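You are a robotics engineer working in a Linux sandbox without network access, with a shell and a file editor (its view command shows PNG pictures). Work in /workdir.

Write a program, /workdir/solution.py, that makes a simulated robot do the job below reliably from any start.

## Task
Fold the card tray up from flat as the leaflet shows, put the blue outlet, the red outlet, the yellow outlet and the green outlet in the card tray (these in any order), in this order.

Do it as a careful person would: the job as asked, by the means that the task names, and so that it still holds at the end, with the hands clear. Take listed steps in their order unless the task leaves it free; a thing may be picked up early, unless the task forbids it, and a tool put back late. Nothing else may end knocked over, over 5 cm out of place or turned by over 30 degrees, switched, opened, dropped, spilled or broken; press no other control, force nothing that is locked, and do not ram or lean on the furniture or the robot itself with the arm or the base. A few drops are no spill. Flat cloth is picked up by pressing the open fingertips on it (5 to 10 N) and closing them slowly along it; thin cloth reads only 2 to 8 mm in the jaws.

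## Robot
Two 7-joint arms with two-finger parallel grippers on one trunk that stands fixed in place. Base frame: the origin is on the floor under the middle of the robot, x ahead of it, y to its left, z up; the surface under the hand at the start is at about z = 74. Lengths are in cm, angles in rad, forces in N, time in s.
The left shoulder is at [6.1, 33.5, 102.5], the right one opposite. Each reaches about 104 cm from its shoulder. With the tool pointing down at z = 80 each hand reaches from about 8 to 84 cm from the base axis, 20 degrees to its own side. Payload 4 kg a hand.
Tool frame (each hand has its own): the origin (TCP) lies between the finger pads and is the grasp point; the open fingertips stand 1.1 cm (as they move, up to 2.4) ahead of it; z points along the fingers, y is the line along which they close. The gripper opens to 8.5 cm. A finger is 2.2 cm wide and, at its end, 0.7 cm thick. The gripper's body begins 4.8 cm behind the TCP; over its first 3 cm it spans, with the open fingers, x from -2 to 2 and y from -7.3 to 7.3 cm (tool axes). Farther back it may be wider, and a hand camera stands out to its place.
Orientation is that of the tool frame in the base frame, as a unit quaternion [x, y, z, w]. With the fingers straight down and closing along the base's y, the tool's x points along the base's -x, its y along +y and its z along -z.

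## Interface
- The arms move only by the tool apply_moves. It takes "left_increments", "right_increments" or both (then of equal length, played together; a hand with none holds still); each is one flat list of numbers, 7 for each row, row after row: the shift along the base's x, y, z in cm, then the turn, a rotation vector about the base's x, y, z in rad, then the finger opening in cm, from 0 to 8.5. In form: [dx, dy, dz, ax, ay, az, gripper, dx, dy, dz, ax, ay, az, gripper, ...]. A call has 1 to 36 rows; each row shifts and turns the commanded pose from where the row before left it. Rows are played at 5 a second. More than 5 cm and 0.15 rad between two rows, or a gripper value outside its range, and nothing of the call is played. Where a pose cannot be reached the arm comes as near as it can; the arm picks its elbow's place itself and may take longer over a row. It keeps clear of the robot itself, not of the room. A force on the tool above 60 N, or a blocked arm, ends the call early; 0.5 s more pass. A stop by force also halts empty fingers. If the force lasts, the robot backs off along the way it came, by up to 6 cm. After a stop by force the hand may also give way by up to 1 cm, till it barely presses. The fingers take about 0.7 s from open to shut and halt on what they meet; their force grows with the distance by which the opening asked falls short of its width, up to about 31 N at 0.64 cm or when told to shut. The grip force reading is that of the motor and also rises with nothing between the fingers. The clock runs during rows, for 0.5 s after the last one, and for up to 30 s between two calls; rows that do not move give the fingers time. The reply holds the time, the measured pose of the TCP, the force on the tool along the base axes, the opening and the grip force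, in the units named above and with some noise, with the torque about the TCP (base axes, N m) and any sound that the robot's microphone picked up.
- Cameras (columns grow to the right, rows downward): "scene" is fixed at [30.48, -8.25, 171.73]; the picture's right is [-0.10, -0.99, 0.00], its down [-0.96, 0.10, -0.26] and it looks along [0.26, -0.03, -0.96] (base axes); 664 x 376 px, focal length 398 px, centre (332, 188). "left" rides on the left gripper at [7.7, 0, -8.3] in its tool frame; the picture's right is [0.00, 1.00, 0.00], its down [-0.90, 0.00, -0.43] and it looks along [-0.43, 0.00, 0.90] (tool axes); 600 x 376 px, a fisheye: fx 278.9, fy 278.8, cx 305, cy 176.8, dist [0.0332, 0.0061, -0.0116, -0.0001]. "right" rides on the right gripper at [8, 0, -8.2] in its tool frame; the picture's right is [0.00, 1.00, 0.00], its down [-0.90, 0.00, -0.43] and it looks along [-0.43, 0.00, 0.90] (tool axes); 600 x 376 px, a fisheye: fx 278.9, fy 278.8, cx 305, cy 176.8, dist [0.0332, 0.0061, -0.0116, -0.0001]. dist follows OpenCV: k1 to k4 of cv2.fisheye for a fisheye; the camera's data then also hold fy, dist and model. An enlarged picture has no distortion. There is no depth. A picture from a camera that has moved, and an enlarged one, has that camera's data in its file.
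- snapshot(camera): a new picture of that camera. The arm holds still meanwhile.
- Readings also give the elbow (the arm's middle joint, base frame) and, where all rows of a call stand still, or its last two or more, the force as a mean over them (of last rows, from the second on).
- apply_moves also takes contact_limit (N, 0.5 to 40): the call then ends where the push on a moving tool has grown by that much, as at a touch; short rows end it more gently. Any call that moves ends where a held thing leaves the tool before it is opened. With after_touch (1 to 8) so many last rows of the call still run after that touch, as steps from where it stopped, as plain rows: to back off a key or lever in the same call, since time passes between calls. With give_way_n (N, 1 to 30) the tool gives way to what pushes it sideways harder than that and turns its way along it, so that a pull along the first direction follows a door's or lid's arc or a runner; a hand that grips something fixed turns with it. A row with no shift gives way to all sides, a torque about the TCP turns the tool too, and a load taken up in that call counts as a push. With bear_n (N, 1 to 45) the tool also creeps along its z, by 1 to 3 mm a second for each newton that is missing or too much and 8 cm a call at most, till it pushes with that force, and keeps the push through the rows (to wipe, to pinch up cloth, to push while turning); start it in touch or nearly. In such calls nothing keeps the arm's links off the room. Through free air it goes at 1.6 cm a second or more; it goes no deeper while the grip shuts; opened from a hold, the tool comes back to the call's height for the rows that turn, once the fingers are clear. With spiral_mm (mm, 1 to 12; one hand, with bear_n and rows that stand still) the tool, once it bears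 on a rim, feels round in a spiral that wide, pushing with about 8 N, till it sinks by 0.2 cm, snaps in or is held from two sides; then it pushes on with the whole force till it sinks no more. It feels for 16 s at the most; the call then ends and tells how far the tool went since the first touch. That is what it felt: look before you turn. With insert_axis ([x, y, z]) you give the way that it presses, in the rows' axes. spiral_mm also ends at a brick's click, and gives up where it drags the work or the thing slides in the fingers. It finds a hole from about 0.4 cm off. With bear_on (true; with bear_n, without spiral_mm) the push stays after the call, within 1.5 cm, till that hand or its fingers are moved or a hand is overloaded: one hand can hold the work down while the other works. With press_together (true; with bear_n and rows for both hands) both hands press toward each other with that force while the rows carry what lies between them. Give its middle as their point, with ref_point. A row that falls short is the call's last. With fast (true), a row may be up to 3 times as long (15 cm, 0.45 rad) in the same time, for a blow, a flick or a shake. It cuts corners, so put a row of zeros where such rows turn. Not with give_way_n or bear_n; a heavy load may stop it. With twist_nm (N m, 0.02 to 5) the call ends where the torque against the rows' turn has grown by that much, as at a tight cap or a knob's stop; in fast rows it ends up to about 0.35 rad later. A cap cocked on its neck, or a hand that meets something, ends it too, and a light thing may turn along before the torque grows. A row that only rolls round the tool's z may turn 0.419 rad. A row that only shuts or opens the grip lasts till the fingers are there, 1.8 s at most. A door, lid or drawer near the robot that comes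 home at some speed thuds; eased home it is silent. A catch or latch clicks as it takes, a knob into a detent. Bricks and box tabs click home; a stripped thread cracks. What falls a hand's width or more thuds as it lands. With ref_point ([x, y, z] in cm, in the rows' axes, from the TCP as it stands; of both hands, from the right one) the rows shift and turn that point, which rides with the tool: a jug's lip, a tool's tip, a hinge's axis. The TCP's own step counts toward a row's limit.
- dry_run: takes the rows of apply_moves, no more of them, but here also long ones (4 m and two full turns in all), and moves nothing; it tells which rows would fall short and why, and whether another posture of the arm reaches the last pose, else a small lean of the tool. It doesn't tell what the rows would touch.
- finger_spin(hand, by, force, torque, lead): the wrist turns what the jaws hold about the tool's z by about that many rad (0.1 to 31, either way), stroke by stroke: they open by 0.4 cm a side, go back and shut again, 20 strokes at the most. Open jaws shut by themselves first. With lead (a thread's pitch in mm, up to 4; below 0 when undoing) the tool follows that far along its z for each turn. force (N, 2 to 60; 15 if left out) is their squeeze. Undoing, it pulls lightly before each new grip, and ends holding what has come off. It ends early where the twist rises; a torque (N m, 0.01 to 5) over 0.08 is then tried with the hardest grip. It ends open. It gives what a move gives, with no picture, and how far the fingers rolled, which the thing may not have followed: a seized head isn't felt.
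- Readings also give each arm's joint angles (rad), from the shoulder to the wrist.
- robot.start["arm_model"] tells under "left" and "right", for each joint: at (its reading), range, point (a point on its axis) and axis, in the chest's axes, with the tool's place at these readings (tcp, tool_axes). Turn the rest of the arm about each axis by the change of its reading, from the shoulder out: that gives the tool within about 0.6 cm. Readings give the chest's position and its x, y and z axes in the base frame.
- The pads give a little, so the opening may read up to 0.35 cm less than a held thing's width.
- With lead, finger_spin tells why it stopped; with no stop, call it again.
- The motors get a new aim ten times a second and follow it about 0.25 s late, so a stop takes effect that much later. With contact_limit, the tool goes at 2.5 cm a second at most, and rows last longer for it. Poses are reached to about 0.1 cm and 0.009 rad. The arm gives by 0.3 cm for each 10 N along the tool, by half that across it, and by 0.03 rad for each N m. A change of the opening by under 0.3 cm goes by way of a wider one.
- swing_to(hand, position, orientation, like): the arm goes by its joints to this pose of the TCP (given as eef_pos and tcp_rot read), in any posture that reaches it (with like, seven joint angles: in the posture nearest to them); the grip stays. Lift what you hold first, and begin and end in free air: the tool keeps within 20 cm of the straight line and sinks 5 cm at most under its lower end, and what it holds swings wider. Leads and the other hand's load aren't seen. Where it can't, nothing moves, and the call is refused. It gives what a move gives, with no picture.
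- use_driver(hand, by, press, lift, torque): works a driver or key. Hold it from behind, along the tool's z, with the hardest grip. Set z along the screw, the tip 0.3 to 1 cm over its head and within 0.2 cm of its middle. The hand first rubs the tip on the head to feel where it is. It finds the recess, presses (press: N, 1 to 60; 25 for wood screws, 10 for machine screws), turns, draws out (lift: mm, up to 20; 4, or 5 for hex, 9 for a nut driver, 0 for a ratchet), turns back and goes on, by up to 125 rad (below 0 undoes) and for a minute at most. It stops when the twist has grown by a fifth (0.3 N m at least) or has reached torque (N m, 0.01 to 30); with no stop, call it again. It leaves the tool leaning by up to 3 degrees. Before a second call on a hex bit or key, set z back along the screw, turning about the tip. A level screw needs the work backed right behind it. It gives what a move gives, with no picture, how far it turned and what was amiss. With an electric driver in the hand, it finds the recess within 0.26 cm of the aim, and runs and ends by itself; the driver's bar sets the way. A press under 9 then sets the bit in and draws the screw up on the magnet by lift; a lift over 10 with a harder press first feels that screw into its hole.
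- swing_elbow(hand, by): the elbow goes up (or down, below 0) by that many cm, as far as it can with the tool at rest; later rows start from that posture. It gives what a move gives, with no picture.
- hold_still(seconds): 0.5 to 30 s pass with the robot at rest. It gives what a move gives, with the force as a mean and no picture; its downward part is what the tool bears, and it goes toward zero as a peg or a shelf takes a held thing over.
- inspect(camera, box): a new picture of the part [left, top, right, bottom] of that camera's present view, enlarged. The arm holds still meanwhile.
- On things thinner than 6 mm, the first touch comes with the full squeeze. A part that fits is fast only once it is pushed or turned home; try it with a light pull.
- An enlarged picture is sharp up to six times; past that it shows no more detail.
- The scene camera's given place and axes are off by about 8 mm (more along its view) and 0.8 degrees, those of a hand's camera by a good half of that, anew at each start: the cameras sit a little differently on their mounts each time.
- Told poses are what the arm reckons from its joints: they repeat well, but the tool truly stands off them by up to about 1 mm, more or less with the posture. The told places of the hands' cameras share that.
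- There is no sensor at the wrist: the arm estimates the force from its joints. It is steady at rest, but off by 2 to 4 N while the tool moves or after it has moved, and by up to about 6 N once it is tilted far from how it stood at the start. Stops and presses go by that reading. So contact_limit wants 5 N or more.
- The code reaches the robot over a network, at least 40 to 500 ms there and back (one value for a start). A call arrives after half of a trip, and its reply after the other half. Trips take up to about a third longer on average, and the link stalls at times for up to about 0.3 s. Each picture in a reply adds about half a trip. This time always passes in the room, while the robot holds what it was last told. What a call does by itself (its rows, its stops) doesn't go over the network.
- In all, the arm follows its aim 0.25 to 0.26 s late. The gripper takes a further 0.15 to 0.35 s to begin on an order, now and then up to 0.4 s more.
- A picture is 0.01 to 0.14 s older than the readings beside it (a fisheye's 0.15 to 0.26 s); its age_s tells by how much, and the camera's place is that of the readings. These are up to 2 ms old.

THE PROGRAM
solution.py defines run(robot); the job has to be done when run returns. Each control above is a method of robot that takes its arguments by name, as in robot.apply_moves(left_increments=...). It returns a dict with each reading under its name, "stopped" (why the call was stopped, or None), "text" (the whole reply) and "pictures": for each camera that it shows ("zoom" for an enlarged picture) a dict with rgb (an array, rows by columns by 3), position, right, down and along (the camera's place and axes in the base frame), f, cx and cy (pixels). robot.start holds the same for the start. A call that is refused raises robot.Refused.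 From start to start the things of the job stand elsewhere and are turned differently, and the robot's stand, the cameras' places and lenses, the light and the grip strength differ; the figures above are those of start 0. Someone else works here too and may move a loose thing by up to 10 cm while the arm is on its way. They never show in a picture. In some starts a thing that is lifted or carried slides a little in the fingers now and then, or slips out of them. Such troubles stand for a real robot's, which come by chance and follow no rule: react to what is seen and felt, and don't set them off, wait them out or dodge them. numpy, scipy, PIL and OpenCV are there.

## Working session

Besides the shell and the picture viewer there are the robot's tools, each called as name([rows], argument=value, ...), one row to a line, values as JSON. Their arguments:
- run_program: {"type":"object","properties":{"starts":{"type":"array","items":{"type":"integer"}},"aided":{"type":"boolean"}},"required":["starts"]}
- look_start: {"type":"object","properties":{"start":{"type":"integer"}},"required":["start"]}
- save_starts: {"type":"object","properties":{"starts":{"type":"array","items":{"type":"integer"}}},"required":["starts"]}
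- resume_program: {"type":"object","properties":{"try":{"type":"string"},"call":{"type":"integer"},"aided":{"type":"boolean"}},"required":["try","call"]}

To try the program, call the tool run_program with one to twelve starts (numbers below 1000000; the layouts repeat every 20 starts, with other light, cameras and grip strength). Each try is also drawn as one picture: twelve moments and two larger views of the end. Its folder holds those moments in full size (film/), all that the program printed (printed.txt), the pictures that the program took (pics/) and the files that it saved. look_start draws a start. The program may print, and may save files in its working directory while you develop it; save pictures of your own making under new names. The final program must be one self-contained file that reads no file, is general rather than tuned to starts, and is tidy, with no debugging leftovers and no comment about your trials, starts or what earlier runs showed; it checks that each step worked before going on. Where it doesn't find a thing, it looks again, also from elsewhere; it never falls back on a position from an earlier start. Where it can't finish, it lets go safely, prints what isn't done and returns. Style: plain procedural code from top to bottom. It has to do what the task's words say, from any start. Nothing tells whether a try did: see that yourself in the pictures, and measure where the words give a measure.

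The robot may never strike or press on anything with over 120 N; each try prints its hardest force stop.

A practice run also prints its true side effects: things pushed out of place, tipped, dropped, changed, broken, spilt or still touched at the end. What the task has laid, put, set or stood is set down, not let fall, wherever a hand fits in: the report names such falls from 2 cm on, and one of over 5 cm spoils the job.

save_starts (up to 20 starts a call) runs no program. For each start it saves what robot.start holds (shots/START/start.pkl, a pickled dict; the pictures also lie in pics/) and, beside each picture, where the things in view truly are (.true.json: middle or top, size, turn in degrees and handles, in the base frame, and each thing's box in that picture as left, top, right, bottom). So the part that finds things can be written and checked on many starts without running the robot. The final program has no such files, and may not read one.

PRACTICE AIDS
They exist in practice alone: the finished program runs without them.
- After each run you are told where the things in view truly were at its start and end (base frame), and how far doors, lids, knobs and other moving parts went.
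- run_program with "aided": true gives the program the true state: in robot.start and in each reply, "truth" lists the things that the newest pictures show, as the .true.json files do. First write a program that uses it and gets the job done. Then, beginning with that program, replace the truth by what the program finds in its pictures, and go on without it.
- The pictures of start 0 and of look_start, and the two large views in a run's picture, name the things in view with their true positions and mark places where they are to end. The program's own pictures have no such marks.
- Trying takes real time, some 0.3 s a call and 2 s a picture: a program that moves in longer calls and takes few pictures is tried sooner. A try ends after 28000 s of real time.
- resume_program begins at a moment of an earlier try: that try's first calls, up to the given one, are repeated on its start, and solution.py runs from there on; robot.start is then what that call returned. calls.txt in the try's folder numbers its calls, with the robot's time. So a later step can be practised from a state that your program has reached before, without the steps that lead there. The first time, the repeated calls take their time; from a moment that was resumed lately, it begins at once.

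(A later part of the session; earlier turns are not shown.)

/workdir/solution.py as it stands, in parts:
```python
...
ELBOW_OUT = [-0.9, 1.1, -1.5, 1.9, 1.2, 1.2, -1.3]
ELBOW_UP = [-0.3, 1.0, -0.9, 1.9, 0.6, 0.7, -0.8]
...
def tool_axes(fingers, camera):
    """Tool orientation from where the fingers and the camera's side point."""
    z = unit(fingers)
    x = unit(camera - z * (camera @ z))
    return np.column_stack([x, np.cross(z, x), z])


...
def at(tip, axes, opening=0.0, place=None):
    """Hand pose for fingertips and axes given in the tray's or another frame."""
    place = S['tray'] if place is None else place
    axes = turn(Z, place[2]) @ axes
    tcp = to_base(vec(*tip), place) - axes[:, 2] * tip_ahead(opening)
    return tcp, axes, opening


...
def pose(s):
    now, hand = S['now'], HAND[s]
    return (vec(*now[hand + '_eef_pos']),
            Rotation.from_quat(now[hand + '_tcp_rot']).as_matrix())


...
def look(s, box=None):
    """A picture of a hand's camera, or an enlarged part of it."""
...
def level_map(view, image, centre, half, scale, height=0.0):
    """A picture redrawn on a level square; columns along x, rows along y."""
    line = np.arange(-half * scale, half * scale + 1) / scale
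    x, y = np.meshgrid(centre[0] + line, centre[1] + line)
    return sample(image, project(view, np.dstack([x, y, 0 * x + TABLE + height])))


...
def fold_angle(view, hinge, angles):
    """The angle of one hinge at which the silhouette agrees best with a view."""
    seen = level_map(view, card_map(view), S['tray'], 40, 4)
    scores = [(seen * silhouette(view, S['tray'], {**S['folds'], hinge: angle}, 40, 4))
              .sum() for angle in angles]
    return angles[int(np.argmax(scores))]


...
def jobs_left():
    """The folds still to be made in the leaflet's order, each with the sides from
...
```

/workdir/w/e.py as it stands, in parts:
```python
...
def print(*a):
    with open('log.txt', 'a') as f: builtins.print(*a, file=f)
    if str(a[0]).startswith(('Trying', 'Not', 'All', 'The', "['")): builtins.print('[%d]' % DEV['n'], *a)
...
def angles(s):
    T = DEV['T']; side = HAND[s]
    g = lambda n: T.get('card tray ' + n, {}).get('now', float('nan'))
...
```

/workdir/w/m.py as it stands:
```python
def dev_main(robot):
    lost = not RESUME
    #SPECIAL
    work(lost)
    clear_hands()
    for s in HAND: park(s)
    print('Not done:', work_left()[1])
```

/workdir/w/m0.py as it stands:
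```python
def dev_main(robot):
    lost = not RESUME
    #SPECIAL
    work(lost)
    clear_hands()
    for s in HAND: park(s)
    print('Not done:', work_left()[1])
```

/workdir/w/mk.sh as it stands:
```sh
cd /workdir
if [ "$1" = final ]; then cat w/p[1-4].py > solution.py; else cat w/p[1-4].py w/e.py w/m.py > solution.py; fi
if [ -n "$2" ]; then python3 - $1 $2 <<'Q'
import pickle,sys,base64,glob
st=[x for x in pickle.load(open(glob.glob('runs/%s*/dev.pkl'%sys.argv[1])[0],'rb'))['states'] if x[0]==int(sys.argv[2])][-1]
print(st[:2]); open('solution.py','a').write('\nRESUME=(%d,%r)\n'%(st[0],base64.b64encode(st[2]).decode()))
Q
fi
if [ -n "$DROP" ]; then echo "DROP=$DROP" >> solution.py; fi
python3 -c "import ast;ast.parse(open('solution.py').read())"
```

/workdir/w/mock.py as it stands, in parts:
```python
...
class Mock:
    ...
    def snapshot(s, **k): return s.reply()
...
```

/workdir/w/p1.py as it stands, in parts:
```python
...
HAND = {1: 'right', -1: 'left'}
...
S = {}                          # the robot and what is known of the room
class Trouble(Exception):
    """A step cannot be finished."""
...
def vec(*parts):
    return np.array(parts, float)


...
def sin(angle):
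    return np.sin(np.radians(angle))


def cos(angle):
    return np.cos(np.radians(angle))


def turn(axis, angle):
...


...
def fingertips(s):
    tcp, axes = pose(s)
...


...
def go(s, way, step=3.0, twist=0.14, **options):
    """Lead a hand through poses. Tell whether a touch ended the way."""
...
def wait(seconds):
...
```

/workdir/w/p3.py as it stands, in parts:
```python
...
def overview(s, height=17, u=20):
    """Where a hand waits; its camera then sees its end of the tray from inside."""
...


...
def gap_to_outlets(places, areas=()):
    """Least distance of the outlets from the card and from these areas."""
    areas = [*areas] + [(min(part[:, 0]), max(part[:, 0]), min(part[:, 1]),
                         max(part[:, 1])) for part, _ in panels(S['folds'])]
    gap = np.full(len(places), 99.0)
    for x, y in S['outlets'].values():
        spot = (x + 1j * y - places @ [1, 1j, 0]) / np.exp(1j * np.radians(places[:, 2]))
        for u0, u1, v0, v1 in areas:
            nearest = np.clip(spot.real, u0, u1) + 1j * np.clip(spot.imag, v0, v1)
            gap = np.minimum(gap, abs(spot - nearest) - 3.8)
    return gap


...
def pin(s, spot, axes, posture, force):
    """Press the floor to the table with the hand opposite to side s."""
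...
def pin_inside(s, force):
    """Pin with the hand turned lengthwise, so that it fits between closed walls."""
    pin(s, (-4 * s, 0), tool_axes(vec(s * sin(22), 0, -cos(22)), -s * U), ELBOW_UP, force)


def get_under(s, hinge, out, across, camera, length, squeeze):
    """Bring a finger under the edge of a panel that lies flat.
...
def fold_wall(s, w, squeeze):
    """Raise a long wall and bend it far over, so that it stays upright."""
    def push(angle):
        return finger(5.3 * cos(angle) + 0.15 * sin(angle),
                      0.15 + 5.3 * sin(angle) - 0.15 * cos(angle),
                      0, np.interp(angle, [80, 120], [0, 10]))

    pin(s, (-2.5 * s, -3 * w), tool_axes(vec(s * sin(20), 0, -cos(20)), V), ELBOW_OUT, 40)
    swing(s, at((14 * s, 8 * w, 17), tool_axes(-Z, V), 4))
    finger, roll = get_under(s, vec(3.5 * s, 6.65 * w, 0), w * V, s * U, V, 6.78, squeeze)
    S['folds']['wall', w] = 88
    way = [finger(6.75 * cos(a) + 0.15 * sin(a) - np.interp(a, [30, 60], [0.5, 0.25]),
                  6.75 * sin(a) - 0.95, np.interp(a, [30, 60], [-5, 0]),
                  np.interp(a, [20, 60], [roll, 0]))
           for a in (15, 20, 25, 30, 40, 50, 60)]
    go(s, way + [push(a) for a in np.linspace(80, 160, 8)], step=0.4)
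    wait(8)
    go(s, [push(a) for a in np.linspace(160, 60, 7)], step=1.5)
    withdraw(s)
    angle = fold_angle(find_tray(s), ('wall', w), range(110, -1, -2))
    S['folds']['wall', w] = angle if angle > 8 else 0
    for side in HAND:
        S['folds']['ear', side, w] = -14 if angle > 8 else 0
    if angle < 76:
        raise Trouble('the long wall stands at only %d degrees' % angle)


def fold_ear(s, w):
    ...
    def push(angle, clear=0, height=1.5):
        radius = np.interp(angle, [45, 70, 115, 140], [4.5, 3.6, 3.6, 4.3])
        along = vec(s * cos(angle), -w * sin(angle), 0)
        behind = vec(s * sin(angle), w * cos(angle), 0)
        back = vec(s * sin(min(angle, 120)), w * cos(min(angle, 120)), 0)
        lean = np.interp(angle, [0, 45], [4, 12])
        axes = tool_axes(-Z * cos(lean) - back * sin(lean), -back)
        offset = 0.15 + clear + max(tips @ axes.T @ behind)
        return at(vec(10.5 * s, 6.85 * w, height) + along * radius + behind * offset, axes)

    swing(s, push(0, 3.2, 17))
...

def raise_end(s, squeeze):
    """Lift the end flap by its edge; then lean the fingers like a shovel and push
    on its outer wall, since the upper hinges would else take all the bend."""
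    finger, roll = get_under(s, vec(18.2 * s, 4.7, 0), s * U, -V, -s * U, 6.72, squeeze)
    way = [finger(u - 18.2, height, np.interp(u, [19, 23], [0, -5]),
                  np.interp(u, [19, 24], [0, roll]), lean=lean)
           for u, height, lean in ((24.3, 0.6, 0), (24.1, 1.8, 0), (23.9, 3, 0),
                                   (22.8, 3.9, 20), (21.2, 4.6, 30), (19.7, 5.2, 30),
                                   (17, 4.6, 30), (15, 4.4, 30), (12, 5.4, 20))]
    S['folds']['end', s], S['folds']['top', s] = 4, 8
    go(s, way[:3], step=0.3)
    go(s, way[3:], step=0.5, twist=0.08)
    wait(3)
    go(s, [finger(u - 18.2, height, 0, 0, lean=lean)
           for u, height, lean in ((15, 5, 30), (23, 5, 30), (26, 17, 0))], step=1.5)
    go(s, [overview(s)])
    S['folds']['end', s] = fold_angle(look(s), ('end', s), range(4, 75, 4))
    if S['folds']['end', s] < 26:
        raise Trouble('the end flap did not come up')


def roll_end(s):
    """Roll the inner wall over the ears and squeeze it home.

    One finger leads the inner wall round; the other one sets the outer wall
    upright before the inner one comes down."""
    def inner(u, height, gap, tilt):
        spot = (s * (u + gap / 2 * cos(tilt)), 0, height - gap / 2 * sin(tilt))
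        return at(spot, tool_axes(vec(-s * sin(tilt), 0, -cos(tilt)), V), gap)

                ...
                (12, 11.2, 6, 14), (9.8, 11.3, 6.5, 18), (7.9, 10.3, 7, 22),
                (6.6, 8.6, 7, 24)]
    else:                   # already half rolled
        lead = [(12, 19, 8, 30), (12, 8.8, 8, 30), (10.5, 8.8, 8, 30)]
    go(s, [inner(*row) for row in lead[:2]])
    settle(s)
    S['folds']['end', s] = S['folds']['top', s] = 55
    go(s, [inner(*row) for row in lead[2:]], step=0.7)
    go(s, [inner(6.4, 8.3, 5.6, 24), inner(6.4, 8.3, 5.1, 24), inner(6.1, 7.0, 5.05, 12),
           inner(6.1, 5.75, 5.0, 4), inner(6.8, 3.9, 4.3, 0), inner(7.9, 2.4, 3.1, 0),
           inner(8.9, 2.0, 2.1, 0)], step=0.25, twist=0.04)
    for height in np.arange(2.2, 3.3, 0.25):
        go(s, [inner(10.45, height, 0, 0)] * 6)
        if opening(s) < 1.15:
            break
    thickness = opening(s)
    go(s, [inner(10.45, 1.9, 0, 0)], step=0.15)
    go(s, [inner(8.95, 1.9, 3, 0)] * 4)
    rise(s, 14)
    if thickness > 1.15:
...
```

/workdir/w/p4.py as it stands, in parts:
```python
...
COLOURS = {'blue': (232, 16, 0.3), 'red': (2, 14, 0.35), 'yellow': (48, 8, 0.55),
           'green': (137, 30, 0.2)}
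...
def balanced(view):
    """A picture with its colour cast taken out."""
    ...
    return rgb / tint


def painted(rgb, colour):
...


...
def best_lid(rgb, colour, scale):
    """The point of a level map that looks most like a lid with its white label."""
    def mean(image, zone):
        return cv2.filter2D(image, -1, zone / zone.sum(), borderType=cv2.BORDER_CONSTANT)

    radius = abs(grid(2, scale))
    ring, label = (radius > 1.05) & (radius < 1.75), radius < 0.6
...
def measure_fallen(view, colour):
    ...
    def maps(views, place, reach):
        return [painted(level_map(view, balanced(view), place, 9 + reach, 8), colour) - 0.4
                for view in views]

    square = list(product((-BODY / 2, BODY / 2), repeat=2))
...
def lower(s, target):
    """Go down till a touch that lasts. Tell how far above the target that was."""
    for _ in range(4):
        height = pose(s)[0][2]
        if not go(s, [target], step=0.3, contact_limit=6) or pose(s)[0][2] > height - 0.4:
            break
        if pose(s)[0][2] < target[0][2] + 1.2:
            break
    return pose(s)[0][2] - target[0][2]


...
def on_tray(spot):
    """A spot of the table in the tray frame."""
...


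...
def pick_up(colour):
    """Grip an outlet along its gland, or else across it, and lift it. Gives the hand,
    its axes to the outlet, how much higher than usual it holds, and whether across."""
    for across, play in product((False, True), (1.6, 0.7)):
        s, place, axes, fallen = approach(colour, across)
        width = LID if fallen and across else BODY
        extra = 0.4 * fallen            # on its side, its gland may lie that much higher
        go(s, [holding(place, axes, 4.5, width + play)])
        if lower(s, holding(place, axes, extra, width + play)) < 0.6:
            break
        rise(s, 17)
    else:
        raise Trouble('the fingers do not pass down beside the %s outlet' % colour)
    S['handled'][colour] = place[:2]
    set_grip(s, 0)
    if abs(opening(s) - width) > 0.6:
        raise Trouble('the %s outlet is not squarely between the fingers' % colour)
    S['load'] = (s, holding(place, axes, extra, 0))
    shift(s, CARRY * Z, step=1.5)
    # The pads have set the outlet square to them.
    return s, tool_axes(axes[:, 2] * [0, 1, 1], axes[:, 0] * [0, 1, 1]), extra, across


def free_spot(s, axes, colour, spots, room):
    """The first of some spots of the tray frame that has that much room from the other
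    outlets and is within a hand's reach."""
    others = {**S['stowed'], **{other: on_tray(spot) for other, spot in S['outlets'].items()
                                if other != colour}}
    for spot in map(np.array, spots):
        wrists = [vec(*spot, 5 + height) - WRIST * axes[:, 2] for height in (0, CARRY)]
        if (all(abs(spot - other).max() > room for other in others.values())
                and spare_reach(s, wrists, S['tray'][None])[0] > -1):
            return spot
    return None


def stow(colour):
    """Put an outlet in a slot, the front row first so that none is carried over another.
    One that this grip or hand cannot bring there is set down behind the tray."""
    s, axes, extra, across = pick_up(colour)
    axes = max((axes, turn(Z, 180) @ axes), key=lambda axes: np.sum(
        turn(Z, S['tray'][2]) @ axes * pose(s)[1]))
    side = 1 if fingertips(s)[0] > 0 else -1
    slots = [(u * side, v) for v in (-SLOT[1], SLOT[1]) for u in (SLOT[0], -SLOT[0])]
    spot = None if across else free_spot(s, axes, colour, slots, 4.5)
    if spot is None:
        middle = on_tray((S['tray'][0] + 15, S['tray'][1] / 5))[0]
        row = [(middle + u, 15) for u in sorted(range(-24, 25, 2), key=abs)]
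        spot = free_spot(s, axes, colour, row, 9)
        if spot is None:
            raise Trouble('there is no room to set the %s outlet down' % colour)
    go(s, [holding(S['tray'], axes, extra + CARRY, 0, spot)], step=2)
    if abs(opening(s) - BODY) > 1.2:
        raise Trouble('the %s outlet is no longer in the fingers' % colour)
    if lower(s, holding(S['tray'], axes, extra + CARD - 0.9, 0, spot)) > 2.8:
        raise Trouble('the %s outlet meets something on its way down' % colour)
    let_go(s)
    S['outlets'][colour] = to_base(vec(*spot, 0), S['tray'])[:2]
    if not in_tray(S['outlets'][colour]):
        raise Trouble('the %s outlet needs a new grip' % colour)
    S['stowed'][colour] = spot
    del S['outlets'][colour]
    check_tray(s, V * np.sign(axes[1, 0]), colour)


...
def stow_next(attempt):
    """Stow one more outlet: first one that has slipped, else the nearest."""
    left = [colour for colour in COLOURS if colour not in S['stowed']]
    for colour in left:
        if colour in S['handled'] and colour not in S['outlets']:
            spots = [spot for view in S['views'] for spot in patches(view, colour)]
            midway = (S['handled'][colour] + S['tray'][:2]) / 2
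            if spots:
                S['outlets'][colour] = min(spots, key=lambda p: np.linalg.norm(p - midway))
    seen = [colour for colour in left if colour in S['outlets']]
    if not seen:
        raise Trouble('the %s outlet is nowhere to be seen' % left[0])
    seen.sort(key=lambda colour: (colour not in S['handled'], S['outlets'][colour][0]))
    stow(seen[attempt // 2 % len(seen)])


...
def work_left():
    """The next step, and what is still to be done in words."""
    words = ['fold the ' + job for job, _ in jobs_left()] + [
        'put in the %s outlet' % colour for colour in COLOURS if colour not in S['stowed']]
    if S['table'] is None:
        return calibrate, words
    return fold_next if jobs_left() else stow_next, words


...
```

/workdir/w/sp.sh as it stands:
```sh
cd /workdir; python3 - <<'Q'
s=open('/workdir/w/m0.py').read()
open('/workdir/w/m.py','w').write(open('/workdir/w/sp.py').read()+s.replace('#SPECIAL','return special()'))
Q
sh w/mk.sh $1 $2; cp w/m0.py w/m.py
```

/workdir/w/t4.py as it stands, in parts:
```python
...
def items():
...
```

resume_program(try="050_start61", call=225, aided=true)

```text
start 61: the program ran to its end; ended at 659 s after 35 calls; force stops 0; side effects: shelf tray is still touched; picture: runs/051_start61/film.png
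truly, at the start (base frame, cm): card tray middle [41.4, 13.9, 74.1], turned -77.0 degrees; blue outlet middle [63.6, 16.2, 76.9], turned -17.0 degrees; card tray inside top [41.7, 14.0, 74.3], turned -77.0 degrees; red outlet middle [67.3, 3.5, 76.9], turned -79.0 degrees; yellow outlet middle [72.2, 17.2, 76.9], turned -1.0 degrees; green outlet middle [60.6, -14.8, 76.9], turned -63.0 degrees; card tray right inner wall middle [46.4, -7.1, 74.1], turned to 0.0 degrees (shut 90.0, open 0.0); card tray right wall top middle [45.5, -3.6, 74.1], turned to 0.0 degrees (shut 90.0, open 0.0); card tray right outer wall middle [44.7, 0.1, 74.1], turned to 0.0 degrees (shut 90.0, open 0.0); card tray right front ear middle [34.8, -1.5, 74.1], turned to 0.0 degrees (shut 90.0, open 0.0); card tray right back ear middle [54.1, 3.1, 74.1], turned to 0.0 degrees (shut 90.0, open 0.0); card tray left back ear middle [47.9, 29.4, 74.1], turned to 0.0 degrees (shut 90.0, open 0.0); card tray left wall top middle [37.2, 31.4, 74.1], turned to 0.0 degrees (shut 90.0, open 0.0); card tray left outer wall middle [38.1, 27.8, 74.1], turned to 0.0 degrees (shut 90.0, open 0.0); card tray left inner wall middle [36.3, 35.0, 74.1], turned to 0.0 degrees (shut 90.0, open 0.0); card tray front wall middle [31.6, 11.6, 74.1], turned to 0.0 degrees (shut 90.0, open 0.0)
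truly, at the end (base frame, cm): card tray middle [46.3, 17.3, 74.1], turned -90.0 degrees; blue outlet middle [63.6, 16.2, 76.9], turned -17.0 degrees; card tray inside top [46.7, 17.3, 74.3], turned -90.0 degrees; red outlet middle [67.3, 3.5, 76.9], turned -79.0 degrees; yellow outlet middle [72.2, 17.2, 76.9], turned -1.0 degrees; green outlet middle [60.6, -14.8, 76.9], turned -63.0 degrees; card tray left back ear middle [50.1, 28.0, 77.5], turned to 86.1 degrees (shut 90.0, open 0.0); card tray left front ear middle [42.4, 28.1, 77.6], turned to 85.1 degrees (shut 90.0, open 0.0); card tray back wall middle [53.1, 17.4, 77.6], turned to 87.8 degrees (shut 90.0, open 0.0); card tray front wall middle [39.5, 17.3, 77.6], turned to 86.7 degrees (shut 90.0, open 0.0); card tray left outer wall middle [46.3, 31.6, 74.2], turned to 0.0 degrees (shut 90.0, open 0.0); card tray right inner wall middle [46.4, -0.7, 82.1], turned to 5.2 degrees (shut 90.0, open 0.0); card tray left wall top middle [46.2, 35.3, 74.2], turned to -0.0 degrees (shut 90.0, open 0.0); card tray right wall top middle [46.4, 1.2, 78.9], turned to 12.4 degrees (shut 90.0, open 0.0); card tray right back ear middle [50.2, 6.7, 77.5], turned to 86.1 degrees (shut 90.0, open 0.0); card tray right front ear middle [42.5, 6.6, 77.6], turned to 85.4 degrees (shut 90.0, open 0.0)
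truly, parts that move: card tray right inner wall turns from 90 (shut) to 0 (open) degrees: 0 at the start, 0 to 15.2 on the way, 5.2 at the end; card tray right wall top turns from 90 (shut) to 0 (open) degrees: 0 at the start, 0 to 22 on the way, 12.4 at the end; card tray right outer wall turns from 90 (shut) to 0 (open) degrees: 0 at the start, 0 to 79 on the way, 79 at the end; card tray right front ear turns from 90 (shut) to 0 (open) degrees: 0 at the start, -27.9 to 144.9 on the way, 85.4 at the end; card tray right back ear turns from 90 (shut) to 0 (open) degrees: 0 at the start, -35.5 to 146.4 on the way, 86.1 at the end; card tray left back ear turns from 90 (shut) to 0 (open) degrees: 0 at the start, -35.5 to 146.8 on the way, 86.1 at the end; card tray left wall top turns from 90 (shut) to 0 (open) degrees: 0 at the start, 0 to 0 on the way, -0 at the end; card tray left outer wall turns from 90 (shut) to 0 (open) degrees: 0 at the start, 0 to 0.1 on the way, 0 at the end
[227] The [27.3  8. ] F [-0. -1.] Onan S-0 I-0 
[229] The [27.3  0.8] F [1. 2.] O0 S-0 I-0 
[233] The [26.2  0.8] F [12. -0.] O-0 S4 I4 
[235] The [26.4  0.7] F [14. -2.] O-0 S4 I4 
[237] The [26.3  1.1] F [10. -1.] O-0 S6 I6 
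[239] The [26.   2.4] F [ 9. -1.] O0 S11 I11 
[241] The [25.6  3.6] F [7. 1.] O2 S14 I14 
[243] The [24.2  4. ] F [ 2. -2.] O9 S16 I15 
[245] The [22.4  4.4] F [ 2. -0.] O16 S17 I15 
[247] The [20.7  4.8] F [ 1. -2.] O23 S16 I15 
[249] The [18.   4.2] F [ 2. -2.] O34 S22 I9 
[251] The [16.  4.] F [ 2. -1.] O49 S13 I6 
[253] The [13.1  5.2] F [ 1. -4.] O79 S13 I5 
[256] The [27.1 17.2] F [ 0. -2.] O79 S13 I5 
[258] The [20.  17.1] F [ 1. -1.] O79 S12 I5 
[260] The 44
```

```bash
cd /workdir/w; python3 - <<'Q'
t=open('p3.py').read()
a=t.index('def raise_end'); b=t.index('def roll_end')
new='''def raise_end(s, squeeze):
    """Carry the end flap's edge up along its arc with the fingers leant like a shovel.
    Then push on the outer wall, since the upper hinges would else take all the bend."""
    def carry(angle):
        lean = np.interp(angle, [16, 30], [0, 30])
        return finger(13.6 * cos(angle) - 7.4 - 0.85 * sin(lean),
                      13.6 * sin(angle) + 0.15 - 0.85 * cos(lean),
                      np.interp(angle, [25, 50], [-5, 0]),
                      np.interp(angle, [15, 50], [roll, 0]), lean=lean)

    def push(*way):
        return [finger(u - 18.2, height, 0, 0, lean=lean) for u, height, lean in way]

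    finger, roll = get_under(s, vec(18.2 * s, 4.7, 0), s * U, -V, -s * U, 6.72, squeeze)
    S['folds']['end', s], S['folds']['top', s] = 4, 8
    go(s, [carry(a) for a in (5.5, 10.5, 16)], step=0.3)
    go(s, [carry(a) for a in (23, 30, 40, 50)], step=0.4, twist=0.06)
    go(s, push((16.9, 7.5, 30), (15, 4.4, 30), (12, 5.4, 20)), step=0.5)
    wait(3)
    go(s, push((15, 5, 30), (23, 5, 30), (26, 17, 0)) + [overview(s)], step=1.5)
    S['folds']['end', s] = fold_angle(look(s), ('end', s), range(4, 75, 4))
    if S['folds']['end', s] < 26:
        raise Trouble('the end flap did not come up')


'''
open('p3.py','w').write(t[:a]+new+t[b:])
Q
cat > sp.py <<'Q'
def special():
    s = 1
    def tr(s_):
        if s_ != s or fingertips(s)[2] < 2.5 or fingertips(s)[2] == 8: return
        S['robot'].snapshot(camera='scene')
        print('The', fingertips(s).round(1)[[0, 2]], 'F', (vec(*S['now'][HAND[s] + '_ft_force']) @ turn(Z, S['tray'][2])).round(0)[[0, 2]], angles(s).split('ears')[0])
    plain = go
    def split(s_, way, **k):
        r = plain(s_, way, **k); tr(s_); return r
    globals()['go'] = split
    S['tray'] = S['tray'] + np.r_[(turn(Z, S['tray'][2]) @ vec(DU * s, 0, 0))[:2], 0]
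    raise_end(s, 0.67)
    print('The', S['folds']['end', s])
DU = 0
Q
cd ..; sh w/sp.sh 050_start61 225
```

```text
(225, 'raise_end(1, 0.67)')
```

resume_program(try="050_start61", call=225, aided=true)

```text
start 61: the program ran to its end; ended at 652 s after 18 calls; force stops 0; side effects: shelf tray is still touched; picture: runs/052_start61/film.png
truly, at the start (base frame, cm): card tray middle [41.4, 13.9, 74.1], turned -77.0 degrees; blue outlet middle [63.6, 16.2, 76.9], turned -17.0 degrees; card tray inside top [41.7, 14.0, 74.3], turned -77.0 degrees; red outlet middle [67.3, 3.5, 76.9], turned -79.0 degrees; yellow outlet middle [72.2, 17.2, 76.9], turned -1.0 degrees; green outlet middle [60.6, -14.8, 76.9], turned -63.0 degrees; card tray right inner wall middle [46.4, -7.1, 74.1], turned to 0.0 degrees (shut 90.0, open 0.0); card tray right wall top middle [45.5, -3.6, 74.1], turned to 0.0 degrees (shut 90.0, open 0.0); card tray right outer wall middle [44.7, 0.1, 74.1], turned to 0.0 degrees (shut 90.0, open 0.0); card tray right front ear middle [34.8, -1.5, 74.1], turned to 0.0 degrees (shut 90.0, open 0.0); card tray right back ear middle [54.1, 3.1, 74.1], turned to 0.0 degrees (shut 90.0, open 0.0); card tray left back ear middle [47.9, 29.4, 74.1], turned to 0.0 degrees (shut 90.0, open 0.0); card tray left wall top middle [37.2, 31.4, 74.1], turned to 0.0 degrees (shut 90.0, open 0.0); card tray left outer wall middle [38.1, 27.8, 74.1], turned to 0.0 degrees (shut 90.0, open 0.0); card tray left inner wall middle [36.3, 35.0, 74.1], turned to 0.0 degrees (shut 90.0, open 0.0); card tray front wall middle [31.6, 11.6, 74.1], turned to 0.0 degrees (shut 90.0, open 0.0)
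truly, at the end (base frame, cm): card tray middle [46.3, 17.3, 74.1], turned -90.0 degrees; blue outlet middle [63.6, 16.2, 76.9], turned -17.0 degrees; card tray inside top [46.7, 17.3, 74.3], turned -90.0 degrees; red outlet middle [67.3, 3.5, 76.9], turned -79.0 degrees; yellow outlet middle [72.2, 17.2, 76.9], turned -1.0 degrees; green outlet middle [60.6, -14.8, 76.9], turned -63.0 degrees; card tray left back ear middle [50.0, 28.0, 77.5], turned to 86.1 degrees (shut 90.0, open 0.0); card tray left front ear middle [42.4, 28.0, 77.6], turned to 85.1 degrees (shut 90.0, open 0.0); card tray back wall middle [53.1, 17.4, 77.6], turned to 87.8 degrees (shut 90.0, open 0.0); card tray front wall middle [39.5, 17.3, 77.6], turned to 86.6 degrees (shut 90.0, open 0.0); card tray left outer wall middle [46.2, 31.6, 74.1], turned to 0.0 degrees (shut 90.0, open 0.0); card tray right inner wall middle [46.4, -1.1, 81.8], turned to 3.0 degrees (shut 90.0, open 0.0); card tray left wall top middle [46.2, 35.3, 74.2], turned to -0.0 degrees (shut 90.0, open 0.0); card tray right wall top middle [46.4, 1.2, 79.0], turned to 5.4 degrees (shut 90.0, open 0.0); card tray right back ear middle [50.2, 6.6, 77.5], turned to 86.1 degrees (shut 90.0, open 0.0); card tray right front ear middle [42.5, 6.6, 77.6], turned to 85.4 degrees (shut 90.0, open 0.0)
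truly, parts that move: card tray right inner wall turns from 90 (shut) to 0 (open) degrees: 0 at the start, 0 to 14.3 on the way, 3 at the end; card tray right wall top turns from 90 (shut) to 0 (open) degrees: 0 at the start, 0 to 14.5 on the way, 5.4 at the end; card tray right outer wall turns from 90 (shut) to 0 (open) degrees: 0 at the start, 0 to 80.2 on the way, 80.2 at the end; card tray right front ear turns from 90 (shut) to 0 (open) degrees: 0 at the start, 0 to 88.5 on the way, 85.4 at the end; card tray right back ear turns from 90 (shut) to 0 (open) degrees: 0 at the start, 0 to 88.6 on the way, 86.1 at the end; card tray left back ear turns from 90 (shut) to 0 (open) degrees: 0 at the start, 0 to 86.1 on the way, 86.1 at the end; card tray left wall top turns from 90 (shut) to 0 (open) degrees: 0 at the start, 0 to 0 on the way, -0 at the end; card tray left outer wall turns from 90 (shut) to 0 (open) degrees: 0 at the start, 0 to 0 on the way, 0 at the end
[227] The [27.3  8.1] F [ 0. -1.] Onan S-0 I-0 
[234] The [25.5  3.6] F [ 7. -0.] O2 S14 I14 
[236] The [20.   9.4] F [ 1. -2.] O40 S14 I10 
[238] The [12.9  5.1] F [ 3. -4.] O80 S6 I3 
[241] The [19.9 16.9] F [ 1. -2.] O80 S5 I3 
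[243] The 40
```

```bash
cd /workdir; sed -i 's/raise_end(s, 0.67)/raise_end(s, 0.67 + DU)/; s/^DU = .*/DU = 0.35/' w/sp.py; sh w/sp.sh 050_start61 225
```

```text
(225, 'raise_end(1, 0.67)')
```

resume_program(try="050_start61", call=225, aided=true)

```text
start 61: the program ran to its end; ended at 652 s after 18 calls; force stops 0; side effects: shelf tray is still touched; picture: runs/053_start61/film.png
truly, at the start (base frame, cm): card tray middle [41.4, 13.9, 74.1], turned -77.0 degrees; blue outlet middle [63.6, 16.2, 76.9], turned -17.0 degrees; card tray inside top [41.7, 14.0, 74.3], turned -77.0 degrees; red outlet middle [67.3, 3.5, 76.9], turned -79.0 degrees; yellow outlet middle [72.2, 17.2, 76.9], turned -1.0 degrees; green outlet middle [60.6, -14.8, 76.9], turned -63.0 degrees; card tray right inner wall middle [46.4, -7.1, 74.1], turned to 0.0 degrees (shut 90.0, open 0.0); card tray right wall top middle [45.5, -3.6, 74.1], turned to 0.0 degrees (shut 90.0, open 0.0); card tray right outer wall middle [44.7, 0.1, 74.1], turned to 0.0 degrees (shut 90.0, open 0.0); card tray right front ear middle [34.8, -1.5, 74.1], turned to 0.0 degrees (shut 90.0, open 0.0); card tray right back ear middle [54.1, 3.1, 74.1], turned to 0.0 degrees (shut 90.0, open 0.0); card tray left back ear middle [47.9, 29.4, 74.1], turned to 0.0 degrees (shut 90.0, open 0.0); card tray left wall top middle [37.2, 31.4, 74.1], turned to 0.0 degrees (shut 90.0, open 0.0); card tray left outer wall middle [38.1, 27.8, 74.1], turned to 0.0 degrees (shut 90.0, open 0.0); card tray left inner wall middle [36.3, 35.0, 74.1], turned to 0.0 degrees (shut 90.0, open 0.0); card tray front wall middle [31.6, 11.6, 74.1], turned to 0.0 degrees (shut 90.0, open 0.0)
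truly, at the end (base frame, cm): card tray middle [46.4, 17.5, 74.1], turned -89.0 degrees; blue outlet middle [63.6, 16.2, 76.9], turned -17.0 degrees; card tray inside top [46.8, 17.5, 74.3], turned -89.0 degrees; red outlet middle [67.3, 3.5, 76.9], turned -79.0 degrees; yellow outlet middle [72.2, 17.2, 76.9], turned -1.0 degrees; green outlet middle [60.6, -14.8, 76.9], turned -63.0 degrees; card tray left back ear middle [50.1, 28.3, 77.5], turned to 85.9 degrees (shut 90.0, open 0.0); card tray left front ear middle [42.4, 28.3, 77.6], turned to 84.9 degrees (shut 90.0, open 0.0); card tray back wall middle [53.2, 17.6, 77.6], turned to 87.7 degrees (shut 90.0, open 0.0); card tray front wall middle [39.6, 17.5, 77.6], turned to 86.6 degrees (shut 90.0, open 0.0); card tray left outer wall middle [46.3, 31.8, 74.2], turned to 0.2 degrees (shut 90.0, open 0.0); card tray right inner wall middle [46.6, -1.7, 81.0], turned to 1.3 degrees (shut 90.0, open 0.0); card tray left wall top middle [46.2, 35.5, 74.2], turned to -0.1 degrees (shut 90.0, open 0.0); card tray right wall top middle [46.6, 1.1, 78.6], turned to 1.3 degrees (shut 90.0, open 0.0); card tray right back ear middle [50.3, 6.9, 77.5], turned to 86.1 degrees (shut 90.0, open 0.0); card tray right front ear middle [42.7, 6.8, 77.6], turned to 85.4 degrees (shut 90.0, open 0.0)
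truly, parts that move: card tray right inner wall turns from 90 (shut) to 0 (open) degrees: 0 at the start, 0 to 8.4 on the way, 1.3 at the end; card tray right wall top turns from 90 (shut) to 0 (open) degrees: 0 at the start, 0 to 9.2 on the way, 1.3 at the end; card tray right outer wall turns from 90 (shut) to 0 (open) degrees: 0 at the start, 0 to 73.8 on the way, 73.8 at the end; card tray right front ear turns from 90 (shut) to 0 (open) degrees: 0 at the start, 0 to 87.7 on the way, 85.4 at the end; card tray right back ear turns from 90 (shut) to 0 (open) degrees: 0 at the start, 0 to 88 on the way, 86.1 at the end; card tray left back ear turns from 90 (shut) to 0 (open) degrees: 0 at the start, 0 to 86.1 on the way, 85.9 at the end; card tray left wall top turns from 90 (shut) to 0 (open) degrees: 0 at the start, -0.1 to 0 on the way, -0.1 at the end; card tray left outer wall turns from 90 (shut) to 0 (open) degrees: 0 at the start, 0 to 0.2 on the way, 0.2 at the end
[227] The [27.3  8.1] F [-0. -1.] Onan S-0 I-0 
[234] The [25.4  3.6] F [5. 0.] O8 S9 I8 
[236] The [20.   9.4] F [ 0. -4.] O41 S9 I8 
[238] The [13.   5.2] F [ 1. -4.] O74 S1 I1 
[241] The [20. 17.] F [ 0. -2.] O74 S1 I1 
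[243] The 40
```

```bash
cd /workdir; sed -i 's/^DU = .*/DU = -0.35/' w/sp.py; sh w/sp.sh 050_start61 225
```

```text
(225, 'raise_end(1, 0.67)')
```

resume_program(try="050_start61", call=225, aided=true)

```text
start 61: the program ran to its end; ended at 652 s after 18 calls; force stops 0; side effects: shelf tray is still touched; picture: runs/054_start61/film.png
truly, at the start (base frame, cm): card tray middle [41.4, 13.9, 74.1], turned -77.0 degrees; blue outlet middle [63.6, 16.2, 76.9], turned -17.0 degrees; card tray inside top [41.7, 14.0, 74.3], turned -77.0 degrees; red outlet middle [67.3, 3.5, 76.9], turned -79.0 degrees; yellow outlet middle [72.2, 17.2, 76.9], turned -1.0 degrees; green outlet middle [60.6, -14.8, 76.9], turned -63.0 degrees; card tray right inner wall middle [46.4, -7.1, 74.1], turned to 0.0 degrees (shut 90.0, open 0.0); card tray right wall top middle [45.5, -3.6, 74.1], turned to 0.0 degrees (shut 90.0, open 0.0); card tray right outer wall middle [44.7, 0.1, 74.1], turned to 0.0 degrees (shut 90.0, open 0.0); card tray right front ear middle [34.8, -1.5, 74.1], turned to 0.0 degrees (shut 90.0, open 0.0); card tray right back ear middle [54.1, 3.1, 74.1], turned to 0.0 degrees (shut 90.0, open 0.0); card tray left back ear middle [47.9, 29.4, 74.1], turned to 0.0 degrees (shut 90.0, open 0.0); card tray left wall top middle [37.2, 31.4, 74.1], turned to 0.0 degrees (shut 90.0, open 0.0); card tray left outer wall middle [38.1, 27.8, 74.1], turned to 0.0 degrees (shut 90.0, open 0.0); card tray left inner wall middle [36.3, 35.0, 74.1], turned to 0.0 degrees (shut 90.0, open 0.0); card tray front wall middle [31.6, 11.6, 74.1], turned to 0.0 degrees (shut 90.0, open 0.0)
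truly, at the end (base frame, cm): card tray middle [46.3, 17.3, 74.1], turned -90.0 degrees; blue outlet middle [63.6, 16.2, 76.9], turned -17.0 degrees; card tray inside top [46.7, 17.3, 74.3], turned -90.0 degrees; red outlet middle [67.3, 3.5, 76.9], turned -79.0 degrees; yellow outlet middle [72.2, 17.2, 76.9], turned -1.0 degrees; green outlet middle [60.6, -14.8, 76.9], turned -63.0 degrees; card tray left back ear middle [50.0, 28.0, 77.5], turned to 86.1 degrees (shut 90.0, open 0.0); card tray left front ear middle [42.4, 28.0, 77.6], turned to 85.1 degrees (shut 90.0, open 0.0); card tray back wall middle [53.1, 17.4, 77.6], turned to 87.8 degrees (shut 90.0, open 0.0); card tray front wall middle [39.5, 17.3, 77.6], turned to 86.7 degrees (shut 90.0, open 0.0); card tray left outer wall middle [46.2, 31.6, 74.1], turned to 0.0 degrees (shut 90.0, open 0.0); card tray right inner wall middle [46.4, -0.8, 82.1], turned to 9.2 degrees (shut 90.0, open 0.0); card tray left wall top middle [46.2, 35.3, 74.2], turned to -0.0 degrees (shut 90.0, open 0.0); card tray right wall top middle [46.4, 1.3, 79.1], turned to 1.8 degrees (shut 90.0, open 0.0); card tray right back ear middle [50.2, 6.6, 77.5], turned to 86.1 degrees (shut 90.0, open 0.0); card tray right front ear middle [42.5, 6.6, 77.6], turned to 85.4 degrees (shut 90.0, open 0.0)
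truly, parts that move: card tray right inner wall turns from 90 (shut) to 0 (open) degrees: 0 at the start, 0 to 20.3 on the way, 9.2 at the end; card tray right wall top turns from 90 (shut) to 0 (open) degrees: 0 at the start, 0 to 14.9 on the way, 1.8 at the end; card tray right outer wall turns from 90 (shut) to 0 (open) degrees: 0 at the start, 0 to 83.2 on the way, 83.2 at the end; card tray right front ear turns from 90 (shut) to 0 (open) degrees: 0 at the start, 0 to 88.8 on the way, 85.4 at the end; card tray right back ear turns from 90 (shut) to 0 (open) degrees: 0 at the start, 0 to 88.9 on the way, 86.1 at the end; card tray left back ear turns from 90 (shut) to 0 (open) degrees: 0 at the start, 0 to 86.1 on the way, 86.1 at the end; card tray left wall top turns from 90 (shut) to 0 (open) degrees: 0 at the start, 0 to 0 on the way, -0 at the end; card tray left outer wall turns from 90 (shut) to 0 (open) degrees: 0 at the start, 0 to 0 on the way, 0 at the end
[227] The [27.4  8.1] F [ 0. -2.] Onan S-0 I-0 
[234] The [25.6  3.6] F [8. 1.] O-0 S15 I20 
[236] The [20.1  9.4] F [ 2. -4.] O40 S9 I18 
[238] The [13.   5.1] F [ 2. -4.] O83 S2 I9 
[241] The [20. 17.] F [ 0. -0.] O83 S2 I9 
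[243] The 36
```

```bash
cd /workdir/w
python3 - <<'Q'
def sub(fn, pairs):
    t = open(fn).read()
    for a, b in pairs:
        assert t.count(a) == 1, (a, t.count(a))
        t = t.replace(a, b)
    open(fn, 'w').write(t)
sub('p4.py', [
("""    words = ['fold the ' + job for job, _ in jobs_left()] + [
        'put in the %s outlet' % colour for colour in COLOURS if colour not in S['stowed']]
""", """    words = ['fold the %s %s' % (HAND[sides[0]], job) if len(sides) == 1
             else 'fold the ' + job for job, sides in jobs_left()]
    words += ['put in the %s outlet' % colour for colour in COLOURS
              if colour not in S['stowed']]
"""),
])
Q
cd ..; sh w/mk.sh final; awk 'length > 88 {print FILENAME": "FNR": "length}' w/p[1-4].py; python3 -m pyflakes solution.py 2>&1 | head; python3 -m pycodestyle --max-line-length=92 solution.py 2>&1 | head; tail -c 200 w/p4.py | od -c | tail -3; for f in w/p[1-4].py; do tail -c 30 $f | od -c | tail -2; done
```

```text
w/p3.py: 125: 89
w/p3.py: 242: 90
w/p3.py: 284: 90
w/p3.py: 286: 90
w/p3.py: 317: 91
w/p3.py: 386: 89
w/p4.py: 35: 89
w/p4.py: 102: 91
w/p4.py: 202: 90
w/p4.py: 237: 89
w/p4.py: 257: 92
w/p4.py: 268: 89
w/p4.py: 318: 91
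python3.13: No module named pyflakes
python3.13: No module named pycodestyle
0000260   (   )   [   1   ]       e   l   s   e       '   A   l   l    
0000300   d   o   n   e   .   '   )  \n
0000310
0000020   s   =   s   e   c   o   n   d   s   )   )  \n  \n  \n
0000036
0000020   x   (   s   c   o   r   e   s   )   )   ]  \n  \n  \n
0000036
0000020   i   t   h   d   r   a   w   (   -   s   )  \n  \n  \n
0000036
0000020       '   A   l   l       d   o   n   e   .   '   )  \n
0000036
```

```bash
cd /workdir/w; python3 - <<'Q'
def sub(fn, pairs):
    t = open(fn).read()
    for a, b in pairs:
        assert t.count(a) == 1, (a, t.count(a))
        t = t.replace(a, b)
    open(fn, 'w').write(t)
sub('p3.py', [
("""    for x, y in S['outlets'].values():
        spot = (x + 1j * y - places @ [1, 1j, 0]) / np.exp(1j * np.radians(places[:, 2]))
""", """    middle, spin = places @ [1, 1j, 0], np.exp(1j * np.radians(places[:, 2]))
    for x, y in S['outlets'].values():
        spot = (x + 1j * y - middle) / spin
"""),
("""    pin(s, (-4 * s, 0), tool_axes(vec(s * sin(22), 0, -cos(22)), -s * U), ELBOW_UP, force)
""", """    axes = tool_axes(vec(s * sin(22), 0, -cos(22)), -s * U)
    pin(s, (-4 * s, 0), axes, ELBOW_UP, force)
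"""),
("""    pin(s, (-2.5 * s, -3 * w), tool_axes(vec(s * sin(20), 0, -cos(20)), V), ELBOW_OUT, 40)
""", """    axes = tool_axes(vec(s * sin(20), 0, -cos(20)), V)
    pin(s, (-2.5 * s, -3 * w), axes, ELBOW_OUT, 40)
"""),
("""    finger, roll = get_under(s, vec(3.5 * s, 6.65 * w, 0), w * V, s * U, V, 6.78, squeeze)
""", """    hinge = vec(3.5 * s, 6.65 * w, 0)
    finger, roll = get_under(s, hinge, w * V, s * U, V, 6.78, squeeze)
"""),
("""        return at(vec(10.5 * s, 6.85 * w, height) + along * radius + behind * offset, axes)
""", """        hinge = vec(10.5 * s, 6.85 * w, height)
        return at(hinge + along * radius + behind * offset, axes)
"""),
("""    go(s, [inner(6.4, 8.3, 5.6, 24), inner(6.4, 8.3, 5.1, 24), inner(6.1, 7.0, 5.05, 12),
           inner(6.1, 5.75, 5.0, 4), inner(6.8, 3.9, 4.3, 0), inner(7.9, 2.4, 3.1, 0),
           inner(8.9, 2.0, 2.1, 0)], step=0.25, twist=0.04)
""", """    down = [(6.4, 8.3, 5.6, 24), (6.4, 8.3, 5.1, 24), (6.1, 7, 5.05, 12),
            (6.1, 5.75, 5, 4), (6.8, 3.9, 4.3, 0), (7.9, 2.4, 3.1, 0), (8.9, 2, 2.1, 0)]
    go(s, [inner(*row) for row in down], step=0.25, twist=0.04)
"""),
])
sub('p4.py', [
("""    def mean(image, zone):
        return cv2.filter2D(image, -1, zone / zone.sum(), borderType=cv2.BORDER_CONSTANT)
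""", """    def mean(image, zone):
        kernel = zone / zone.sum()
        return cv2.filter2D(image, -1, kernel, borderType=cv2.BORDER_CONSTANT)
"""),
("""        return [painted(level_map(view, balanced(view), place, 9 + reach, 8), colour) - 0.4
                for view in views]
""", """        return [painted(level_map(view, balanced(view), place, 9 + reach, 8), colour)
                - 0.4 for view in views]
"""),
("""        height = pose(s)[0][2]
        if not go(s, [target], step=0.3, contact_limit=6) or pose(s)[0][2] > height - 0.4:
            break
        if pose(s)[0][2] < target[0][2] + 1.2:
            break
    return pose(s)[0][2] - target[0][2]
""", """        before = pose(s)[0][2] - target[0][2]
        touched = go(s, [target], step=0.3, contact_limit=6)
        above = pose(s)[0][2] - target[0][2]
        if not touched or above < 1.2 or above > before - 0.4:
            break
    return above
"""),
("        extra = 0.4 * fallen            # on its side, its gland may lie that much higher", "        extra = 0.4 * fallen            # on its side, its gland may lie higher"),
("""    others = {**S['stowed'], **{other: on_tray(spot) for other, spot in S['outlets'].items()
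                                if other != colour}}
""", """    others = {**S['stowed'], **{other: on_tray(S['outlets'][other])
                                for other in S['outlets'] if other != colour}}
"""),
('''    """Put an outlet in a slot, the front row first so that none is carried over another.
    One that this grip or hand cannot bring there is set down behind the tray."""''',
'''    """Put an outlet in a slot, front row first so that none is carried over another.
    One that this grip or hand cannot bring there is set down behind the tray."""'''),
("""            if spots:
                S['outlets'][colour] = min(spots, key=lambda p: np.linalg.norm(p - midway))
""", """            spots.sort(key=lambda spot: np.linalg.norm(spot - midway))
            if spots:
                S['outlets'][colour] = spots[0]
"""),
])
Q
cd ..; sh w/mk.sh final; awk 'length > 88 {print FILENAME": "FNR": "length}' w/p[1-4].py; wc solution.py; python3 - <<'Q'
import ast,re
src=open('/workdir/solution.py').read(); t=ast.parse(src)
names=[n.name for n in t.body if isinstance(n,(ast.FunctionDef,ast.ClassDef))]
for n in t.body:
    if isinstance(n,ast.Assign):
        for x in ast.walk(n.targets[0]):
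            if isinstance(x,ast.Name): names.append(x.id)
for n in names:
    if len(re.findall(r'\b%s\b'%n,src))<2: print('unused',n)
Q
```

```text
 1313  7470 53865 solution.py
unused run
```

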